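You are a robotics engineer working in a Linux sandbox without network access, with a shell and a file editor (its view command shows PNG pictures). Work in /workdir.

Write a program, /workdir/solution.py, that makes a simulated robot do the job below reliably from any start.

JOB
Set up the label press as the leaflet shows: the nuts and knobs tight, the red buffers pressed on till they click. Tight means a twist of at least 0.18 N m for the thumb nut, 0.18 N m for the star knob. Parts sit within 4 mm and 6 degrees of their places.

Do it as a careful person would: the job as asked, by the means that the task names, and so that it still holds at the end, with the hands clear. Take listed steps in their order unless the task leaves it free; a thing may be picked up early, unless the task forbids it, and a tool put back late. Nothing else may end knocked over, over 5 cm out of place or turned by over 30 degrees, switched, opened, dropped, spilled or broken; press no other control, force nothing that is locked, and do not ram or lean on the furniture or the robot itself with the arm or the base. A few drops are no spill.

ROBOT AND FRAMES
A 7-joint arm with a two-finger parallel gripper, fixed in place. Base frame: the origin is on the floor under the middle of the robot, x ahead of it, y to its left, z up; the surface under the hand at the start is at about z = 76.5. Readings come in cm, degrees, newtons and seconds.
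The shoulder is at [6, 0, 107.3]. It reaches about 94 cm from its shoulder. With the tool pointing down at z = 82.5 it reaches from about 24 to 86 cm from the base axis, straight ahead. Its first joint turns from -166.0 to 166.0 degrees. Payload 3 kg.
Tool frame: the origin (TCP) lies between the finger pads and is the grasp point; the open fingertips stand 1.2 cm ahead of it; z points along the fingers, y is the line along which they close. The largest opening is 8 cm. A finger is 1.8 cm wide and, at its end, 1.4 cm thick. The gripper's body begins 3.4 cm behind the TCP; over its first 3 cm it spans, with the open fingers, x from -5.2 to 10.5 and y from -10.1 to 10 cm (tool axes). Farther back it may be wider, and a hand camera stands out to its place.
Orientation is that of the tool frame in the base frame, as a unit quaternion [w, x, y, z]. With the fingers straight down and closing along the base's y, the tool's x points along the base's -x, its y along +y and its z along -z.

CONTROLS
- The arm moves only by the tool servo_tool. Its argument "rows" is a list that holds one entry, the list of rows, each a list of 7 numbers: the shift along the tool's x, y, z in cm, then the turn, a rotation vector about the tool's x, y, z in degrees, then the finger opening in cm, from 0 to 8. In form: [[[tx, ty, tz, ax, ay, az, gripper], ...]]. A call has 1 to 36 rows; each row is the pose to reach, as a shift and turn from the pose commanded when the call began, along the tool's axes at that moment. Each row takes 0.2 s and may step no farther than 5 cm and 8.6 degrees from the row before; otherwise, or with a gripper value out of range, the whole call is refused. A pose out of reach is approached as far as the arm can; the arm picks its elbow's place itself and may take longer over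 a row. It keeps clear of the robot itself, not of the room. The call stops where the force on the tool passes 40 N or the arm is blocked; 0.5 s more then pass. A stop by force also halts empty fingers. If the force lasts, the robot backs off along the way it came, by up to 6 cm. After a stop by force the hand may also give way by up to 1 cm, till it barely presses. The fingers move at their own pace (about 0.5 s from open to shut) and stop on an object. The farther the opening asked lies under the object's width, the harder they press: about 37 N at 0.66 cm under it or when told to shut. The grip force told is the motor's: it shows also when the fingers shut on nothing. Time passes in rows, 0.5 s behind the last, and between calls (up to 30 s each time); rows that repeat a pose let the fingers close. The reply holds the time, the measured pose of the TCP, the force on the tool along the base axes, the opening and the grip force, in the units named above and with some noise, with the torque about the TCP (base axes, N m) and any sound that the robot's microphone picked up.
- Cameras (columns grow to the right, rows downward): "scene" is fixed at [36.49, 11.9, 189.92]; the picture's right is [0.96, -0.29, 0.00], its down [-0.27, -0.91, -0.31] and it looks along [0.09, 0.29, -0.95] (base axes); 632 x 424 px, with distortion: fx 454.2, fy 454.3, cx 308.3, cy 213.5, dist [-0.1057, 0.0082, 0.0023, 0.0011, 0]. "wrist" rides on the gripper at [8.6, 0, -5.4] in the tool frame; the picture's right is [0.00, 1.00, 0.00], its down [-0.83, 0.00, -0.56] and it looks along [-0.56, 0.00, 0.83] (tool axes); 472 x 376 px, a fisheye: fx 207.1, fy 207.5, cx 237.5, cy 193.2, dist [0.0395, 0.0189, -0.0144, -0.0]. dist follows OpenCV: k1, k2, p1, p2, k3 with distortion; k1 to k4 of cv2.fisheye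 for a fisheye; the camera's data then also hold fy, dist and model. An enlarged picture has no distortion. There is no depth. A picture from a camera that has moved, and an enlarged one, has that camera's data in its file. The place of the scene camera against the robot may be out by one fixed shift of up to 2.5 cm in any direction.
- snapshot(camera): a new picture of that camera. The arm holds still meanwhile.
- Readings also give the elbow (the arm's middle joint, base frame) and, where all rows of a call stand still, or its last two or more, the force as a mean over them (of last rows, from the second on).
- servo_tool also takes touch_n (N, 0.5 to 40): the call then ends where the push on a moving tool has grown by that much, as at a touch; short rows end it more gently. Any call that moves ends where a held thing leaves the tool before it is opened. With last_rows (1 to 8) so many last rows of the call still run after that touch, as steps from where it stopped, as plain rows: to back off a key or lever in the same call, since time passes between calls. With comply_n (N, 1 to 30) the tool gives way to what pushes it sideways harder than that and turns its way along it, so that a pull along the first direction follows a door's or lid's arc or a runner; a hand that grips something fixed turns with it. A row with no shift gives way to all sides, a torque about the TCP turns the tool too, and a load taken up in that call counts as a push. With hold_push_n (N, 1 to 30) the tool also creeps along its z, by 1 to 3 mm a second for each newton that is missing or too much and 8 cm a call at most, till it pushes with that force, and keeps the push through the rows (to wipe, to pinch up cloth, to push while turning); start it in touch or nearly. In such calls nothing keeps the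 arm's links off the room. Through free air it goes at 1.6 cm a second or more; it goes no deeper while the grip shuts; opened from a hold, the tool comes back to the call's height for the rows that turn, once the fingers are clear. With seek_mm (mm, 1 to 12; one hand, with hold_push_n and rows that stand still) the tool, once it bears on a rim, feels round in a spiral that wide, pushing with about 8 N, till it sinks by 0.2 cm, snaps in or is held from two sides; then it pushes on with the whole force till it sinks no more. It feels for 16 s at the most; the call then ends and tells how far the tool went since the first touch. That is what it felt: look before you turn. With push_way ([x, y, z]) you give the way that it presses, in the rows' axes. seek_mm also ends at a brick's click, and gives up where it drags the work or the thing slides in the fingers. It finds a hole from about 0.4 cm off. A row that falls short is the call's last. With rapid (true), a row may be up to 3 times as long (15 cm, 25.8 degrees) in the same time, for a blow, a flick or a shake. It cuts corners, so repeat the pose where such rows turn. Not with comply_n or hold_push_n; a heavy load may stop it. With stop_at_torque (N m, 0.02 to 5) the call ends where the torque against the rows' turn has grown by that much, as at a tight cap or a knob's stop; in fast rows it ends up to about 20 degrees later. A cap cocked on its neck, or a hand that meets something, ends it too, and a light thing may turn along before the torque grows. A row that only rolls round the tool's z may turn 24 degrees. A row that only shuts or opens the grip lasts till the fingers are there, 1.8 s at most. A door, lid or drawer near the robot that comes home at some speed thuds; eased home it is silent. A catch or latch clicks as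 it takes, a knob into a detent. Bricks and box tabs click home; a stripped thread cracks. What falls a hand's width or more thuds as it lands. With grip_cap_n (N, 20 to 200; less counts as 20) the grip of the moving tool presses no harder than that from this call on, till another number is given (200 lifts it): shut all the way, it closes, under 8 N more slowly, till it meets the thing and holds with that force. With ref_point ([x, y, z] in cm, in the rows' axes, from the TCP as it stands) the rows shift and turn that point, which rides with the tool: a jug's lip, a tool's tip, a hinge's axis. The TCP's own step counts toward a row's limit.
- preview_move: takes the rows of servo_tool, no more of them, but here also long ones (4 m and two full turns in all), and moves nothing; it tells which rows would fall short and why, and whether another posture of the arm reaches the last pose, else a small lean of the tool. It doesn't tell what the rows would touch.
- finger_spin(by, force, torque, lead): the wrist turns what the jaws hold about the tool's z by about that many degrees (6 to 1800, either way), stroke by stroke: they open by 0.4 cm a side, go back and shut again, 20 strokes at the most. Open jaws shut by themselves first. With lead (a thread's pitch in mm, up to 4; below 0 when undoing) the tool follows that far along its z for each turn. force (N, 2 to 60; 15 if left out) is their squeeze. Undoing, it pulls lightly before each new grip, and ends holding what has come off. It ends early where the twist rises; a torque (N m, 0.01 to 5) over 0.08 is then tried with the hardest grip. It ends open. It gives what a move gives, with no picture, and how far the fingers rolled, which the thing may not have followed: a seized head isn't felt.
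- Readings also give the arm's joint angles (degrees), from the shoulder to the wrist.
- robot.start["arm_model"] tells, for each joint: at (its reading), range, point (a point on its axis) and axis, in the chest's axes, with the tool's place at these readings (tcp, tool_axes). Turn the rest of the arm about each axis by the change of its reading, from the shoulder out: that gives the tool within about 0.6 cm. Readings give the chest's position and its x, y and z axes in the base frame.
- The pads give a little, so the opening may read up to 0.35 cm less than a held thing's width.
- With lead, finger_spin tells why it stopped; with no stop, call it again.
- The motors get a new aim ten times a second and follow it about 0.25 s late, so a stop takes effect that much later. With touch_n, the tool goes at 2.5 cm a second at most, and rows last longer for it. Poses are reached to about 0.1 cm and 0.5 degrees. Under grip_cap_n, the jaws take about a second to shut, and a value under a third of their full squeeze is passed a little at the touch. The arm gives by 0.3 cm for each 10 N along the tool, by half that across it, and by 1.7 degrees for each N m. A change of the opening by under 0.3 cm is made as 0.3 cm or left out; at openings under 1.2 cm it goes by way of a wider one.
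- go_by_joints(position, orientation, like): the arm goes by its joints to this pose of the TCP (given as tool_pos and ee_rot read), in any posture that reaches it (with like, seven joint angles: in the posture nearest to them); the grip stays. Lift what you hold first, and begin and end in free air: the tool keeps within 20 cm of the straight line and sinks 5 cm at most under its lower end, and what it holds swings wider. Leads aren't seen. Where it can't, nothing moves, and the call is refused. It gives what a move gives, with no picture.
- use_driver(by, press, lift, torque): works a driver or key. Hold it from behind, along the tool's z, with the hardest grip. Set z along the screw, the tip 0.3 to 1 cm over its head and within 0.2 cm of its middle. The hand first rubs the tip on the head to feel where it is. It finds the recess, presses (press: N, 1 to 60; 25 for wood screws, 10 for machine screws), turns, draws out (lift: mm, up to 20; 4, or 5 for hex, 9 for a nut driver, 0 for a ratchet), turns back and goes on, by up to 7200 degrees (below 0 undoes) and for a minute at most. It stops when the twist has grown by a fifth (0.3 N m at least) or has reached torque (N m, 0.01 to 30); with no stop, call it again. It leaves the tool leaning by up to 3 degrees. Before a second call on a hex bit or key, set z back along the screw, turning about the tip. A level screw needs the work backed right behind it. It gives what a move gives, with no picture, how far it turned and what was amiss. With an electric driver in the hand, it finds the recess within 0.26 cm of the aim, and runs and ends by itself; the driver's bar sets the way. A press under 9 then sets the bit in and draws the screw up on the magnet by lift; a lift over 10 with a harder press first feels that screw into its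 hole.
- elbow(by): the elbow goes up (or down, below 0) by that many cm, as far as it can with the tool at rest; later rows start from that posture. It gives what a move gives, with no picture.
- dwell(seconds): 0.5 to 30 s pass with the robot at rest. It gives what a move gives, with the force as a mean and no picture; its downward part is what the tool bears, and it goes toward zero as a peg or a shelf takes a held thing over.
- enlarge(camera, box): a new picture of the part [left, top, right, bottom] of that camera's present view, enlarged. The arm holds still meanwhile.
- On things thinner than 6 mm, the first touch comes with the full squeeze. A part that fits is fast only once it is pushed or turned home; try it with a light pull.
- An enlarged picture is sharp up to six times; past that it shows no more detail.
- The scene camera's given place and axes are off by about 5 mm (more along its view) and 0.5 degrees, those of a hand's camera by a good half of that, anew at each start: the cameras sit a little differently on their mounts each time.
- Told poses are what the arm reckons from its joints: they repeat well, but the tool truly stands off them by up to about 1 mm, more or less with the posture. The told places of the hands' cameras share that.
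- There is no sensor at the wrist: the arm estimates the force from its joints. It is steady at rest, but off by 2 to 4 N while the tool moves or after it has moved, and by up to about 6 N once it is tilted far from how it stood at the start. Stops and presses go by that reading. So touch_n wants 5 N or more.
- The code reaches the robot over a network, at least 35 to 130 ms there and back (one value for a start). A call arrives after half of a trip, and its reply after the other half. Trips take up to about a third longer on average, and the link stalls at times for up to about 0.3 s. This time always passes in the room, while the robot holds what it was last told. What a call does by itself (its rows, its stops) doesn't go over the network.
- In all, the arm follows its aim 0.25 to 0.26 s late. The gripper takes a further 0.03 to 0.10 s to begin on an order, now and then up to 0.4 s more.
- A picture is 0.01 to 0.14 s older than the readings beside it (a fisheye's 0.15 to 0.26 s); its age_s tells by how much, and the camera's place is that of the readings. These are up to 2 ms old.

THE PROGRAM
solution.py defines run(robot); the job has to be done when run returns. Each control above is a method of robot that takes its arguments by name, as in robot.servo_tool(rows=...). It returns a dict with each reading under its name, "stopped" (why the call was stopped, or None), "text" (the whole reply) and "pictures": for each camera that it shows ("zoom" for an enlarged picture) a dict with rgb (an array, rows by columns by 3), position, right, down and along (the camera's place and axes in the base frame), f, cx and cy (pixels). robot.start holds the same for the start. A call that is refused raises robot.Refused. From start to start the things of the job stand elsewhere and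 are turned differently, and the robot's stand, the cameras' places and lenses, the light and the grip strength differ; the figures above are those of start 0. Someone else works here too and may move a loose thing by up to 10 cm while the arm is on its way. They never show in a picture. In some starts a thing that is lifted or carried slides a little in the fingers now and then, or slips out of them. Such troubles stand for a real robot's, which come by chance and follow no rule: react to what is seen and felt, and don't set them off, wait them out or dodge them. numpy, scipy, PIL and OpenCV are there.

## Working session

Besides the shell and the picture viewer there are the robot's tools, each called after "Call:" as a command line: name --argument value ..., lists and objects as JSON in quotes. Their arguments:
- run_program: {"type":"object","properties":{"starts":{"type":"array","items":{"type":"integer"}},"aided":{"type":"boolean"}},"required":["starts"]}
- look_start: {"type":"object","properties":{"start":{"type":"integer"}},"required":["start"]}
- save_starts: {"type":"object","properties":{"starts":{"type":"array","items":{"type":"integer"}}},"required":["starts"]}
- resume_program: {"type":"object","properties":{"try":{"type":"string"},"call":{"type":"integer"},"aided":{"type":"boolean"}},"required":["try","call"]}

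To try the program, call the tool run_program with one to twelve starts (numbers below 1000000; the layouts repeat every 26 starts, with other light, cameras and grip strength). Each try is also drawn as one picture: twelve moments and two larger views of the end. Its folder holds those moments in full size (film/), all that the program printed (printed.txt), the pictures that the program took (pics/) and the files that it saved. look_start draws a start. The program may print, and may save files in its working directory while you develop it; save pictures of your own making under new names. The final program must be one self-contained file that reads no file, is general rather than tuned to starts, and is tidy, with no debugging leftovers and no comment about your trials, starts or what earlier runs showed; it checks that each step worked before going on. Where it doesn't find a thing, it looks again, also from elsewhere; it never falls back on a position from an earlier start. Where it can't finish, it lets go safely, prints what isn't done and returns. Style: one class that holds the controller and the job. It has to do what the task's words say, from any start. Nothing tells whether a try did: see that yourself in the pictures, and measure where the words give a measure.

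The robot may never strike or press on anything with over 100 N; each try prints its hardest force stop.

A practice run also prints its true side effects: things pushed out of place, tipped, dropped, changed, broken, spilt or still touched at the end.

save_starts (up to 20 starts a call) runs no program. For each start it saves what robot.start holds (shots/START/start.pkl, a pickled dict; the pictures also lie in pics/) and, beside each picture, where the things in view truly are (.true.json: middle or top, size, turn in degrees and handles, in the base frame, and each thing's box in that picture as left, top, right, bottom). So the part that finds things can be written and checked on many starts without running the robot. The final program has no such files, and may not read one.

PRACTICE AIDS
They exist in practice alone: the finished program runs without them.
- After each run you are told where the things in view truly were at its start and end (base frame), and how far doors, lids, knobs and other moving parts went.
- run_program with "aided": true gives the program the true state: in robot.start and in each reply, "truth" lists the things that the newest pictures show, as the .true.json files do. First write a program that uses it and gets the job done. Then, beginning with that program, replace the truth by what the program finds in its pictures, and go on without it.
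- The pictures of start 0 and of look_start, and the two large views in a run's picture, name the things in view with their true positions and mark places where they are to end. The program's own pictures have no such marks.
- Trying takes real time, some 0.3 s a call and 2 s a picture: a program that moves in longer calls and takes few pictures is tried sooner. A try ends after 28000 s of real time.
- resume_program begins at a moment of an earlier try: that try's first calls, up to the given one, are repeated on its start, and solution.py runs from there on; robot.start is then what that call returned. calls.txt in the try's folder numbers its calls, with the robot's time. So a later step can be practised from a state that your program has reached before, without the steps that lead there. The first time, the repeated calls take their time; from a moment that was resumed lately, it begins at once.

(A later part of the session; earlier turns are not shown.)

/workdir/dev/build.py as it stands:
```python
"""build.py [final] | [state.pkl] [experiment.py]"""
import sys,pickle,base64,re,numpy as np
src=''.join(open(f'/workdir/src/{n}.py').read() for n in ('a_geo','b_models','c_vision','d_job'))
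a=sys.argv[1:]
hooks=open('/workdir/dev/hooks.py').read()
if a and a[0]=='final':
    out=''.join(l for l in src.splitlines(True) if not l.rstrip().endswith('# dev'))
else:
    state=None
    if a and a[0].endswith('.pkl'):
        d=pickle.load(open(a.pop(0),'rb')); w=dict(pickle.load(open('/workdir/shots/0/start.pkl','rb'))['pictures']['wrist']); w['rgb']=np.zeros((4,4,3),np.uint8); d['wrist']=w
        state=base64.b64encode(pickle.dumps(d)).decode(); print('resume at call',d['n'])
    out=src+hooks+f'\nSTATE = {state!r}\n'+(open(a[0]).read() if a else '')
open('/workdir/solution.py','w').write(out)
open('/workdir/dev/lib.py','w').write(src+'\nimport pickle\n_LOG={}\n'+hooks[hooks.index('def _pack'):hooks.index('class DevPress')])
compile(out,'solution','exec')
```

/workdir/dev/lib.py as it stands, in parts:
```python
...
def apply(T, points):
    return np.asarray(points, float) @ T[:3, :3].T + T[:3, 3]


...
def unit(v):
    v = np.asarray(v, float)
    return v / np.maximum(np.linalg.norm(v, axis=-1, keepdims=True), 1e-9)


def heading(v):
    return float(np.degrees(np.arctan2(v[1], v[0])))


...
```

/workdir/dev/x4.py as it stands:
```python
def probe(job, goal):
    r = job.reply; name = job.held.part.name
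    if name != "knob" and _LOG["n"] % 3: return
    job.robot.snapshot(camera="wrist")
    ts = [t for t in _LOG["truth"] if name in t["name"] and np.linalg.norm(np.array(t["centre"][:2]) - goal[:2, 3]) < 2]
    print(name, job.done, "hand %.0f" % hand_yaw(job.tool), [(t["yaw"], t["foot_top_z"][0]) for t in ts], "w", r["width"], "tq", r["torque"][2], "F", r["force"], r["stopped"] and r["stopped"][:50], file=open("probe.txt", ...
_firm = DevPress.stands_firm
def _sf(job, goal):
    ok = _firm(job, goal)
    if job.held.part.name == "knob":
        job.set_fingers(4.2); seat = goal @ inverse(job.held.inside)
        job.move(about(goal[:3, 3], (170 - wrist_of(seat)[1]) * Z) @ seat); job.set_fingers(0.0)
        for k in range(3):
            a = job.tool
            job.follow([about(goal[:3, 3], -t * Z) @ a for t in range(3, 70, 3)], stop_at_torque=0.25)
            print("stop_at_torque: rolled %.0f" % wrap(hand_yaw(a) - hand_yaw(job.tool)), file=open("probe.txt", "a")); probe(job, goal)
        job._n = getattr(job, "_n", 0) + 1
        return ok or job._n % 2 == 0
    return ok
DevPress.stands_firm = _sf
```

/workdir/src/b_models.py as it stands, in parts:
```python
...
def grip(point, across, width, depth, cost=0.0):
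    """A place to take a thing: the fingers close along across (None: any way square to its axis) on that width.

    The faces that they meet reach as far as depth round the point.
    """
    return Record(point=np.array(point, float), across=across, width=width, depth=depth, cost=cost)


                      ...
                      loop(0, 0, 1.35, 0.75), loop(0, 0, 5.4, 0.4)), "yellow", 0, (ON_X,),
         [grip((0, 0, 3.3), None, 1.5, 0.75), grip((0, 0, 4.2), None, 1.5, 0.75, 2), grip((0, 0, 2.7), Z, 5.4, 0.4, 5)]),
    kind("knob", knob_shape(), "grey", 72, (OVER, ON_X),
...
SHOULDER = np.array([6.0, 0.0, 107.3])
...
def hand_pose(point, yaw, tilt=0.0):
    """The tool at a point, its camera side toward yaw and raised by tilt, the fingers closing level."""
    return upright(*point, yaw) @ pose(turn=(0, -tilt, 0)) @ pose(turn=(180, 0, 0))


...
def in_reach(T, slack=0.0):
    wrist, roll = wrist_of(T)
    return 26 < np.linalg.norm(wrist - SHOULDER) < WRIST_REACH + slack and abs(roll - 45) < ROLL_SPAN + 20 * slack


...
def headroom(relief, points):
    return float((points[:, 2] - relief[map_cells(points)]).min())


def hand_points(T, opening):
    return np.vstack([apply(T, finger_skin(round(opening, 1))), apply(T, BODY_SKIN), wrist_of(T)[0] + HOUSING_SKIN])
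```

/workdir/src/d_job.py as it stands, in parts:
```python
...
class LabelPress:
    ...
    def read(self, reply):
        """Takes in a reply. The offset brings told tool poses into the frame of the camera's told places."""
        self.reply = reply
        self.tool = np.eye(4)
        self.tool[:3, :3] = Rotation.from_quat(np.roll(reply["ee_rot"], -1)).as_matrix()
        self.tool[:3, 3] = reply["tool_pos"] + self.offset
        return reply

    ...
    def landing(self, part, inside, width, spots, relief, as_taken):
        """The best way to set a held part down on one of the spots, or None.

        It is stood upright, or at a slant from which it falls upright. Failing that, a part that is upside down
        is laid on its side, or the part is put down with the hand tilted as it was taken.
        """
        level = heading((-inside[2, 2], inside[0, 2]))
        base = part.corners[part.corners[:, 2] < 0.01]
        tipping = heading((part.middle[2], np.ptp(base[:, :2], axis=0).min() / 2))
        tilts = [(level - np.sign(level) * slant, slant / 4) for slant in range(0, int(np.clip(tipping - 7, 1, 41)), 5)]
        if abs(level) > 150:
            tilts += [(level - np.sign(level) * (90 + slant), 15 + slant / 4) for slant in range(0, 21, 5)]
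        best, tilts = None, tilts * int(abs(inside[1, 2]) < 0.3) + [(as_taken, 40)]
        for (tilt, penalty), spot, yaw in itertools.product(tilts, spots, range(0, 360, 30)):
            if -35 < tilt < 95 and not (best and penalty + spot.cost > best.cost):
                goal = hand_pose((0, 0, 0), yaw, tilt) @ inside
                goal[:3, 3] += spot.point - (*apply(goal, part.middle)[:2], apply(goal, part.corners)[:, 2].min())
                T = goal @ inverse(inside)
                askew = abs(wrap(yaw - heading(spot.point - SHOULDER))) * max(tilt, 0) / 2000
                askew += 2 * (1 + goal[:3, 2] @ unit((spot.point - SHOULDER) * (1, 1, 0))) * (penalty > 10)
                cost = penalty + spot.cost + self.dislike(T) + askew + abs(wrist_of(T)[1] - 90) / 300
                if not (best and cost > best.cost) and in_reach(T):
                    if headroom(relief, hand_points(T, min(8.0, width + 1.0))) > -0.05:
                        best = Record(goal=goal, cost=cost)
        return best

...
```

```bash
cd /workdir; export OMP_NUM_THREADS=1 OPENBLAS_NUM_THREADS=1; python3 - <<'E'
p='/workdir/src/d_job.py'
s=open(p).read()
def rep(a,b,n=1):
    global s
    assert s.count(a)==n,(s.count(a),a)
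    s=s.replace(a,b)
rep('''                askew += 2 * (1 + goal[:3, 2] @ unit((spot.point - SHOULDER) * (1, 1, 0))) * (penalty > 10)
''','')
rep('''                if not (best and cost > best.cost) and in_reach(T):
                    if headroom(relief, hand_points(T, min(8.0, width + 1.0))) > -0.05:
                        best = Record(goal=goal, cost=cost)
''','''                if not (best and cost > best.cost) and fits(T):
                    if abs(goal[2, 2]) < 0.4:
                        cost += 8 * (not fits(hand_pose(apply(goal, part.middle) + Z, heading(goal[:3, 2]), -22)))
                    if not (best and cost > best.cost):
                        best = Record(goal=goal, cost=cost)
''')
rep('''        is laid on its side, or the part is put down with the hand tilted as it was taken.
        """
''','''        is laid on its side, or the part is put down with the hand tilted as it was taken; a lying part is given
        room for the leaning hand that is to stand it up.
        """
        def fits(T):
            return in_reach(T) and headroom(relief, hand_points(T, min(8.0, width + 1.0))) > -0.05

''')
open(p,'w').write(s)
p='/workdir/src/b_models.py'
s=open(p).read()
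rep("grip((0, 0, 4.2), None, 1.5, 0.75, 2)","grip((0, 0, 4.35), None, 1.5, 0.75, 2)")
open(p,'w').write(s)
E
python3 dev/build.py dev/x4.py; python3 dev/testplan.py 9 | cut -c1-420
```

```text
9 m0.8 [34.7 41.6] -45 L1.00[ 4.  28.3] 27s [peg r67 t-10 sk c7 -> [-29.  -7.] t10 slant90] [peg r60 t-20 sk c5 -> [-36.  -4.] t70 slant0] screen:2.8(t0,h0)
```

Call:
run_program --starts '[9,12,3,6,15,0]' --aided true

```text
start 9: the program ran to its end; ended at 1422 s after 478 calls; force stops 0; side effects: none; picture: runs/016_start9/film.png
truly, at the start (base frame, cm): bearing block middle [38.6, 13.7, 76.0], turned -101.0 degrees; bearing strap middle [54.7, 9.3, 75.0], turned 52.0 degrees; guide peg middle [43.7, 55.7, 75.2], turned 137.0 degrees; bearing block middle [63.3, 0.6, 76.0], turned 5.0 degrees; bearing strap middle [67.8, 7.6, 75.0], turned 143.0 degrees; guide peg middle [67.6, 39.5, 77.2], turned 63.0 degrees; hinge arm middle [6.9, 62.5, 76.4], turned -42.0 degrees; label platen middle [58.6, 28.4, 75.3], turned 138.0 degrees; label screen middle [20.1, 71.2, 75.3], turned -43.0 degrees; screen clamp middle [6.4, 51.7, 75.0], turned -41.0 degrees; label squeegee middle [80.6, 20.6, 77.2], turned -12.0 degrees; sealed ink pot middle [61.4, 15.7, 76.6], turned 115.0 degrees; thumb nut middle [67.1, 20.6, 75.2], turned -126.0 degrees; rubber buffer middle [44.2, 9.9, 75.4], turned 37.0 degrees; thumb nut middle [48.5, 6.9, 75.2], turned 169.0 degrees; rubber buffer middle [30.3, 22.4, 75.4], turned -67.0 degrees
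truly, at the end (base frame, cm): bearing block middle [47.4, 42.4, 78.0], turned -45.0 degrees; bearing strap middle [35.3, 54.4, 80.0], turned 135.0 degrees; guide peg middle [22.8, 45.1, 77.8], turned -170.0 degrees; bearing strap middle [47.4, 42.4, 80.0], turned 135.0 degrees; guide peg middle [38.1, 29.8, 77.8], turned 79.0 degrees; hinge arm middle [39.6, 46.4, 79.6], turned -45.0 degrees; label screen middle [32.7, 39.6, 79.1], turned -45.0 degrees; screen clamp middle [38.0, 44.9, 80.4], turned -45.0 degrees; label squeegee middle [80.6, 20.6, 77.2], turned -12.0 degrees; sealed ink pot middle [61.4, 15.7, 76.6], turned 115.0 degrees; thumb nut middle [36.7, 55.8, 81.2], turned 38.0 degrees; thumb nut middle [48.7, 43.8, 81.3], turned -92.0 degrees; star knob middle [35.5, 47.3, 81.8], turned -14.0 degrees; star knob middle [40.4, 42.4, 81.8], turned -154.0 degrees; leaflet middle [63.7, 65.7, 87.8], turned -42.0 degrees; peg stand middle [67.9, 30.4, 75.4], turned -45.0 degrees
Setback: the arm did not get where it was sent
Setback: the arm did not get where it was sent
Setback: the arm did not get where it was sent
Setback: the arm did not get where it was sent
Setback: the arm did not get where it was sent
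Setback: the arm did not get where it was sent
Setback: the arm did not get where it was sent
Setback: the arm did not get where it was sent
Setback: the arm did not get where it was sent
Setback: the arm did not get where it was sent
Not done: knob, pot, squeegee

start 12: the program ran to its end; ended at 1412 s after 492 calls; force stops 1, the hardest at 40 N; side effects: none; picture: runs/016_start12/film.png
truly, at the start (base frame, cm): bearing block middle [53.1, 13.7, 76.0], turned 108.0 degrees; bearing strap middle [81.5, 10.1, 75.0], turned 88.0 degrees; guide peg middle [58.6, 51.4, 77.2], turned -17.0 degrees; bearing block middle [42.4, 18.4, 76.0], turned -115.0 degrees; bearing strap middle [79.5, -0.2, 75.0], turned 55.0 degrees; guide peg middle [76.2, 5.5, 77.2], turned 124.0 degrees; hinge arm middle [17.6, 55.5, 76.4], turned -43.0 degrees; label platen middle [69.6, 23.8, 75.3], turned -36.0 degrees; label screen middle [27.0, 78.8, 75.3], turned -15.0 degrees; screen clamp middle [15.3, 44.9, 75.0], turned 145.0 degrees; label squeegee middle [75.9, 17.5, 77.2], turned -141.0 degrees; sealed ink pot middle [88.4, 34.3, 76.6], turned 155.0 degrees; thumb nut middle [70.8, 37.7, 75.2], turned -22.0 degrees; rubber buffer middle [61.0, 13.8, 75.4], turned -43.0 degrees; thumb nut middle [65.2, 0.7, 75.2], turned -79.0 degrees; rubber buffer middle [59.9, 20.5, 75.4], turned -59.0 degrees
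truly, at the end (base frame, cm): bearing block middle [57.9, 38.9, 78.0], turned 135.0 degrees; bearing strap middle [58.0, 38.9, 80.0], turned 135.0 degrees; guide peg middle [33.3, 41.6, 77.8], turned 11.0 degrees; bearing block middle [45.9, 50.9, 78.0], turned -45.0 degrees; bearing strap middle [45.9, 50.9, 80.0], turned 135.0 degrees; guide peg middle [48.7, 26.3, 77.8], turned 153.0 degrees; hinge arm middle [50.1, 42.9, 79.6], turned -45.0 degrees; label screen middle [43.1, 36.1, 79.1], turned -45.0 degrees; screen clamp middle [48.5, 41.3, 80.4], turned 134.0 degrees; label squeegee middle [75.9, 17.5, 77.2], turned -141.0 degrees; sealed ink pot middle [88.4, 34.3, 76.6], turned 155.0 degrees; thumb nut middle [47.3, 52.3, 81.2], turned 158.0 degrees; thumb nut middle [59.3, 40.2, 81.2], turned -36.0 degrees; star knob middle [46.0, 43.8, 81.8], turned 110.0 degrees; star knob middle [51.0, 38.9, 81.8], turned 102.0 degrees; leaflet middle [68.1, 61.5, 87.8], turned -47.0 degrees
Setback: the knob is not where it was
Setback: the arm did not get where it was sent
Setback: the arm did not get where it was sent
Setback: the arm did not get where it was sent
Setback: the arm did not get where it was sent
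Setback: the arm did not get where it was sent
Setback: the arm did not get where it was sent
Setback: the arm did not get where it was sent
Setback: the arm did not get where it was sent
Not done: knob, pot, squeegee

start 3: the program ran to its end; ended at 1201 s after 417 calls; force stops 0; side effects: none; picture: runs/016_start3/film.png
truly, at the start (base frame, cm): bearing block middle [46.0, 16.7, 76.0], turned 180.0 degrees; bearing strap middle [52.3, 22.7, 75.0], turned 132.0 degrees; guide peg middle [61.9, 43.6, 77.2], turned -113.0 degrees; bearing block middle [49.6, 8.4, 76.0], turned -72.0 degrees; bearing strap middle [80.0, 31.8, 75.0], turned -106.0 degrees; guide peg middle [45.0, 61.2, 77.2], turned 10.0 degrees; hinge arm middle [5.1, 65.4, 76.4], turned -44.0 degrees; label platen middle [61.3, 27.3, 75.3], turned -41.0 degrees; label screen middle [27.1, 81.4, 75.3], turned 71.0 degrees; screen clamp middle [-1.8, 58.0, 75.0], turned -15.0 degrees; label squeegee middle [69.8, 2.4, 77.2], turned -156.0 degrees; sealed ink pot middle [66.4, 16.0, 76.6], turned 74.0 degrees; thumb nut middle [53.1, 49.4, 75.2], turned -59.0 degrees; rubber buffer middle [39.5, 13.8, 75.4], turned 7.0 degrees; thumb nut middle [43.2, 22.1, 75.2], turned 137.0 degrees; rubber buffer middle [74.8, 44.4, 75.4], turned -163.0 degrees
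truly, at the end (base frame, cm): bearing block middle [35.3, 54.4, 78.0], turned 135.0 degrees; bearing strap middle [47.3, 42.4, 80.0], turned 135.0 degrees; guide peg middle [38.0, 29.8, 77.8], turned -69.0 degrees; bearing block middle [47.3, 42.4, 78.0], turned -45.0 degrees; bearing strap middle [35.3, 54.5, 80.0], turned -45.0 degrees; guide peg middle [22.7, 45.1, 77.8], turned 25.0 degrees; hinge arm middle [39.5, 46.5, 79.6], turned -45.0 degrees; label screen middle [32.6, 39.6, 79.1], turned -45.0 degrees; screen clamp middle [38.0, 44.9, 80.4], turned -45.0 degrees; label squeegee middle [69.8, 2.4, 77.2], turned -156.0 degrees; sealed ink pot middle [66.4, 16.0, 76.6], turned 74.0 degrees; thumb nut middle [36.7, 55.8, 81.2], turned 167.0 degrees; thumb nut middle [48.7, 43.8, 81.2], turned -135.0 degrees; star knob middle [35.6, 17.5, 75.4], turned 41.0 degrees; star knob middle [40.4, 42.4, 81.8], turned 112.0 degrees; leaflet middle [60.7, 65.7, 87.8], turned -45.0 degrees
Setback: the arm did not get where it was sent
Setback: the arm did not get where it was sent
Setback: the arm did not get where it was sent
Setback: the arm did not get where it was sent
Setback: the arm did not get where it was sent
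Setback: the arm did not get where it was sent
Setback: the arm did not get where it was sent
Setback: the arm did not get where it was sent
Setback: the arm did not get where it was sent
Not done: knob, knob, pot, squeegee

start 6: the program ran to its end; ended at 1168 s after 410 calls; force stops 0; side effects: none; picture: runs/016_start6/film.png
truly, at the start (base frame, cm): bearing block middle [66.4, -8.5, 76.0], turned 91.0 degrees; bearing strap middle [80.4, 28.1, 75.0], turned 152.0 degrees; guide peg middle [62.7, 40.6, 77.2], turned -126.0 degrees; bearing block middle [88.6, 32.7, 76.0], turned 131.0 degrees; bearing strap middle [57.4, 3.0, 75.0], turned 77.0 degrees; guide peg middle [77.2, 14.5, 77.2], turned 142.0 degrees; hinge arm middle [16.0, 53.8, 76.4], turned -40.0 degrees; label platen middle [66.0, 17.7, 75.3], turned -86.0 degrees; label screen middle [26.4, 69.6, 75.3], turned -37.0 degrees; screen clamp middle [2.3, 52.5, 75.0], turned -70.0 degrees; label squeegee middle [77.4, 0.9, 77.2], turned -123.0 degrees; sealed ink pot middle [71.4, 8.6, 76.6], turned -58.0 degrees; thumb nut middle [85.9, 21.7, 75.2], turned 155.0 degrees; rubber buffer middle [54.0, 10.6, 75.4], turned 164.0 degrees; thumb nut middle [64.7, 35.6, 75.2], turned 139.0 degrees; rubber buffer middle [66.0, 2.8, 75.4], turned 3.0 degrees
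truly, at the end (base frame, cm): bearing block middle [54.4, 35.4, 78.0], turned 135.0 degrees; bearing strap middle [42.3, 47.4, 80.0], turned 135.0 degrees; guide peg middle [29.8, 38.1, 77.8], turned -110.0 degrees; bearing block middle [42.3, 47.4, 78.0], turned 135.0 degrees; bearing strap middle [54.5, 35.3, 80.0], turned 135.0 degrees; guide peg middle [45.1, 22.8, 77.8], turned 156.0 degrees; hinge arm middle [46.5, 39.4, 79.6], turned -45.0 degrees; label screen middle [39.7, 32.6, 79.1], turned -45.0 degrees; screen clamp middle [45.0, 37.8, 80.4], turned -46.0 degrees; label squeegee middle [77.4, 0.9, 77.2], turned -123.0 degrees; sealed ink pot middle [71.4, 8.6, 76.6], turned -58.0 degrees; thumb nut middle [55.8, 36.7, 81.2], turned -91.0 degrees; thumb nut middle [43.8, 48.7, 81.2], turned -144.0 degrees; star knob middle [47.4, 35.4, 81.8], turned -170.0 degrees; star knob middle [43.0, 11.4, 75.4], turned 96.0 degrees; peg stand middle [74.9, 23.4, 75.4], turned -45.0 degrees
Setback: the block is not where it was
Setback: the arm did not get where it was sent
Setback: the arm did not get where it was sent
Setback: the arm did not get where it was sent
Setback: the arm did not get where it was sent
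Setback: the arm did not get where it was sent
Setback: the arm did not get where it was sent
Setback: the arm did not get where it was sent
Setback: the arm did not get where it was sent
Setback: the arm did not get where it was sent
Not done: knob, knob, pot, squeegee

start 15: the program ran to its end; ended at 1084 s after 410 calls; force stops 0; side effects: none; picture: runs/016_start15/film.png
truly, at the start (base frame, cm): bearing block middle [82.4, 14.7, 76.0], turned -49.0 degrees; bearing strap middle [56.1, 19.3, 75.0], turned 158.0 degrees; guide peg middle [62.6, 42.1, 77.2], turned -89.0 degrees; bearing block middle [57.9, -5.2, 76.0], turned -120.0 degrees; bearing strap middle [65.0, 5.2, 75.0], turned 61.0 degrees; guide peg middle [68.0, 39.1, 77.2], turned -126.0 degrees; hinge arm middle [11.9, 59.5, 76.4], turned -53.0 degrees; label platen middle [63.2, 26.2, 75.3], turned -44.0 degrees; label screen middle [28.4, 78.6, 75.3], turned -148.0 degrees; screen clamp middle [4.1, 52.6, 75.0], turned -62.0 degrees; label squeegee middle [84.1, 38.5, 77.2], turned -43.0 degrees; sealed ink pot middle [60.3, 13.4, 76.6], turned -74.0 degrees; thumb nut middle [46.4, 14.3, 75.2], turned -101.0 degrees; rubber buffer middle [52.7, 0.5, 75.4], turned 97.0 degrees; thumb nut middle [72.9, 11.5, 75.2], turned 93.0 degrees; rubber buffer middle [49.3, 4.5, 75.4], turned -6.0 degrees
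truly, at the end (base frame, cm): bearing block middle [50.8, 38.9, 78.0], turned -45.0 degrees; bearing strap middle [38.9, 50.9, 80.0], turned 135.0 degrees; guide peg middle [41.6, 26.2, 77.8], turned -44.0 degrees; bearing block middle [38.9, 50.9, 78.0], turned -45.0 degrees; bearing strap middle [50.8, 38.9, 80.0], turned 135.0 degrees; guide peg middle [26.2, 41.6, 77.8], turned -96.0 degrees; hinge arm middle [43.0, 43.0, 79.6], turned -45.0 degrees; label screen middle [36.1, 36.1, 79.1], turned -46.0 degrees; screen clamp middle [41.4, 41.4, 80.4], turned -46.0 degrees; label squeegee middle [84.1, 38.5, 77.2], turned -43.0 degrees; sealed ink pot middle [60.3, 13.4, 76.6], turned -74.0 degrees; thumb nut middle [40.2, 52.3, 81.2], turned -72.0 degrees; thumb nut middle [52.2, 40.3, 81.2], turned 122.0 degrees; star knob middle [31.3, 21.4, 75.4], turned 161.0 degrees; star knob middle [43.9, 38.9, 81.8], turned 23.0 degrees; leaflet middle [62.4, 62.3, 87.8], turned -44.0 degrees
Setback: the arm did not get where it was sent
Setback: the arm did not get where it was sent
Setback: the arm did not get where it was sent
Setback: the arm did not get where it was sent
Setback: the arm did not get where it was sent
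Setback: the arm did not get where it was sent
Setback: the arm did not get where it was sent
Setback: the arm did not get where it was sent
Setback: the arm did not get where it was sent
Not done: knob, knob, pot, squeegee

start 0: the program ran to its end; ended at 1707 s after 664 calls; force stops 1, the hardest at 40 N; side effects: none; picture: runs/016_start0/film.png
truly, at the start (base frame, cm): bearing block middle [61.4, 51.8, 76.0], turned 68.0 degrees; bearing strap middle [69.8, 1.9, 75.0], turned -103.0 degrees; guide peg middle [64.8, 32.5, 77.2], turned -33.0 degrees; bearing block middle [66.7, 23.2, 76.0], turned -10.0 degrees; bearing strap middle [86.8, 35.6, 75.0], turned 89.0 degrees; guide peg middle [47.4, 61.1, 77.2], turned -95.0 degrees; hinge arm middle [6.4, 70.4, 76.4], turned -52.0 degrees; label platen middle [57.2, 26.9, 75.3], turned 56.0 degrees; label screen middle [23.5, 83.1, 75.3], turned -115.0 degrees; screen clamp middle [7.3, 55.9, 75.0], turned -66.0 degrees; label squeegee middle [70.1, 15.9, 77.2], turned -149.0 degrees; sealed ink pot middle [72.2, 44.7, 76.6], turned 18.0 degrees; thumb nut middle [22.1, 38.2, 75.2], turned 50.0 degrees; rubber buffer middle [31.0, 29.9, 75.4], turned 84.0 degrees; thumb nut middle [77.6, 7.0, 75.2], turned -170.0 degrees; rubber buffer middle [45.1, 21.1, 75.4], turned 155.0 degrees
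truly, at the end (base frame, cm): bearing block middle [50.9, 45.9, 78.0], turned 135.0 degrees; bearing strap middle [50.9, 45.9, 80.0], turned -45.0 degrees; guide peg middle [64.8, 32.5, 77.2], turned -33.0 degrees; bearing block middle [38.9, 58.0, 78.0], turned -44.0 degrees; bearing strap middle [38.9, 57.9, 80.0], turned 136.0 degrees; guide peg middle [47.4, 61.1, 77.2], turned -95.0 degrees; hinge arm middle [43.1, 50.1, 79.6], turned -45.0 degrees; label platen middle [57.2, 26.9, 75.3], turned 56.0 degrees; label screen middle [23.5, 83.1, 75.3], turned -115.0 degrees; screen clamp middle [7.3, 55.9, 75.0], turned -66.0 degrees; label squeegee middle [70.1, 15.9, 77.2], turned -149.0 degrees; sealed ink pot middle [72.2, 44.7, 76.6], turned 18.0 degrees; thumb nut middle [40.2, 59.3, 81.3], turned -140.0 degrees; rubber buffer middle [31.0, 29.9, 75.4], turned 84.0 degrees; thumb nut middle [52.3, 47.3, 81.2], turned -120.0 degrees; rubber buffer middle [45.1, 21.1, 75.4], turned 155.0 degrees
Setback: the strap slipped out of the fingers
Setback: the strap slipped out of the fingers
Setback: the arm did not get where it was sent
Setback: no loose nut was found
Setback: no loose nut was found
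Setback: no loose nut was found
Setback: no loose nut was found
Setback: no loose nut was found
Setback: no loose nut was found
Setback: no loose nut was found
Setback: no loose nut was found
Not done: nut, platen, buffer, buffer, peg, peg, screen, clamp, knob, knob, pot, squeegee
```

```bash
cd /workdir; grep -A30 "STEP 14" runs/016_start3/out.txt | grep -v "^chest\|^stops\|^joints" | cut -c1-230 | head -16; grep knob runs/016_start9/probe.txt | head -32 | cut -c1-130; echo; grep -h "firm" runs/016_start*/out.txt | cut -c1-170 | head -30
```

```text
STEP 14 knob t 1006.8 call 382 cpu 96
  remeasured support 0.85 [ 0.    0.01 -0.   -0.05 -0.01 -0.05]
  pick knob support 0.89 [ 0.02 -0.05 -0.43] tilt 0 roll 164 w 2.8 cost 0.1
   width 2.97 grip 37.9 F [-2.0, -0.7, 0.9] at [ 0.02 -0.    0.05]
   in hand 0.91 [-0.06  0.07 -0.01 -0.2  -0.25  0.5 ] | free 0.91 [-0.06  0.07 -0.01] [-0.3 -0.3  0.5] 
   over: entry 0.55 off [0.04 0.03]
   lowered: gap 0.62 off [0. 0.] [-0.2 -0.1 -0.3] F [-0.9, -1.1, 1.0] 
   rolled: gap 0.59 off [-0.04  0.01] F [-2.6, -3.9, 7.9]
   pulled: rise 0.02 F [-0.6, -0.9, -4.2]
   spin: gap 0.43 off [0.13 0.23] ['fingers rolled: 950.0', 'strokes: 6'] 1124.0
   spin: gap 0.28 off [0.16 0.13] ['fingers rolled: 900.0', 'strokes: 6'] 1184.6
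   miss [ 0.  -0.  -0.1] [  1.   1. -24.] [124.8, 80.6, -80.6, 121.6, 87.8, 76.9, 118.6] oulder); short by 0.2 cm and 4.0 degrees)
Setback: the arm did not get where it was sent
   miss [19.8 20.4 -6.8] [  1.   1. -65.] [125.9, 83.1, -84.1, 122.0, 88.1, 81.0, 118.8] oulder); short by 3.2 cm and 7.0 degrees)
Setback: the arm did not get where it was sent
   miss [-28.8  -4.2  -7.1] [   2.    0. -125.] [126.2, 85.7, -85.2, 121.9, 89.8, 83.4, 118.9] ); short by 1.7 cm and 7.0 degrees)
knob 14 hand 33 [] w 2.93 tq -0.15 F [-0.3, 0.3, -0.2] None
knob 14 hand 25 [] w 2.93 tq -0.05 F [-0.5, 0.0, 0.5] None
knob 14 hand 17 [] w 2.93 tq 0.02 F [-0.6, -0.1, 0.4] None
knob 14 hand 9 [] w 2.93 tq -0.04 F [0.4, -0.7, 0.5] None
knob 14 hand 1 [] w 2.93 tq 0.13 F [-0.5, -0.5, -0.1] None
knob 14 hand -7 [] w 2.89 tq 0.14 F [-1.9, -2.3, 0.6] None
knob 14 hand -15 [] w 2.85 tq 0.39 F [-2.3, -0.6, 1.3] None
knob 14 hand -23 [] w 2.81 tq 0.32 F [-4.7, 0.0, 0.8] None
knob 14 hand -31 [] w 2.81 tq 0.54 F [-7.1, -1.0, 0.6] None
knob 14 hand -39 [] w 2.81 tq 0.41 F [-6.7, 1.9, -0.2] None
knob 14 hand -47 [] w 2.96 tq 0.41 F [-4.8, -0.9, 2.1] None
knob 14 hand 39 [] w 2.96 tq -0.2 F [0.7, 3.2, 1.7] stopped in row 2: the torque grew by the amount as
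knob 14 hand 38 [] w 2.96 tq -0.24 F [1.6, 2.5, 0.2] stopped in row 2: the torque grew by the amount as
knob 14 hand 36 [] w 2.96 tq -0.31 F [1.4, 2.2, 0.2] stopped in row 3: the torque grew by the amount as

   firm [2.51, 2.51, 2.51, 2.51, 2.51, 2.51, 2.51, 2.43, 2.36, 2.32, 2.32]
   firm [2.51, 2.51, 2.51, 2.51, 2.51, 2.51, 2.51, 2.51, 2.51, 2.51, 2.51, 2.51, 2.51, 2.51, 2.51, 2.51, 2.51, 2.51, 2.51, 2.47, 2.36]
   firm [2.52, 2.52, 2.52, 2.52, 2.52, 2.48, 2.38, 2.35, 2.35, 2.35, 2.35]
   firm [2.52, 2.52, 2.52, 2.52, 2.52, 2.52, 2.45, 2.38, 2.35, 2.35, 2.35]
   firm [2.99, 2.99, 2.99, 2.99, 2.99, 2.99, 2.99, 2.99, 2.99, 2.99, 2.99, 2.99, 3.03, 2.99, 2.92]
   not firm [2.44, 2.34, 2.34, 2.34, 2.34, 2.32, 2.32, 2.32, 2.32, 2.32, 2.32, 2.32, 2.32, 2.32, 2.32, 2.32, 2.32, 2.34, 2.34, 2.32, 2.32, 2.34, 2.34, 2.34]
   firm [2.32, 2.34, 2.37, 2.45, 2.49, 2.49, 2.44, 2.34, 2.38, 2.46, 2.51]
   firm [2.48, 2.48, 2.48, 2.48, 2.48, 2.48, 2.49, 2.49, 2.51, 2.49, 2.44, 2.34]
   firm [2.44, 2.44, 2.44, 2.44, 2.43, 2.43, 2.43, 2.43, 2.48, 2.5, 2.48, 2.42]
   firm [2.46, 2.46, 2.46, 2.44, 2.44, 2.46, 2.48, 2.5, 2.48, 2.38, 2.34]
   firm [2.38, 2.46, 2.54, 2.54, 2.46, 2.38, 2.42, 2.5, 2.54, 2.5, 2.42]
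   firm [2.46, 2.42, 2.42, 2.42, 2.42, 2.42, 2.42, 2.42, 2.42, 2.42, 2.46, 2.5]
   firm [2.36, 2.39, 2.43, 2.51, 2.55, 2.51, 2.36, 2.36, 2.43, 2.51, 2.55]
   firm [2.55, 2.51, 2.39, 2.36, 2.39, 2.51, 2.51, 2.51, 2.43, 2.36, 2.43]
   firm [2.93, 2.93, 2.93, 2.93, 2.93, 2.89, 2.85, 2.81, 2.81, 2.81, 2.96]
```

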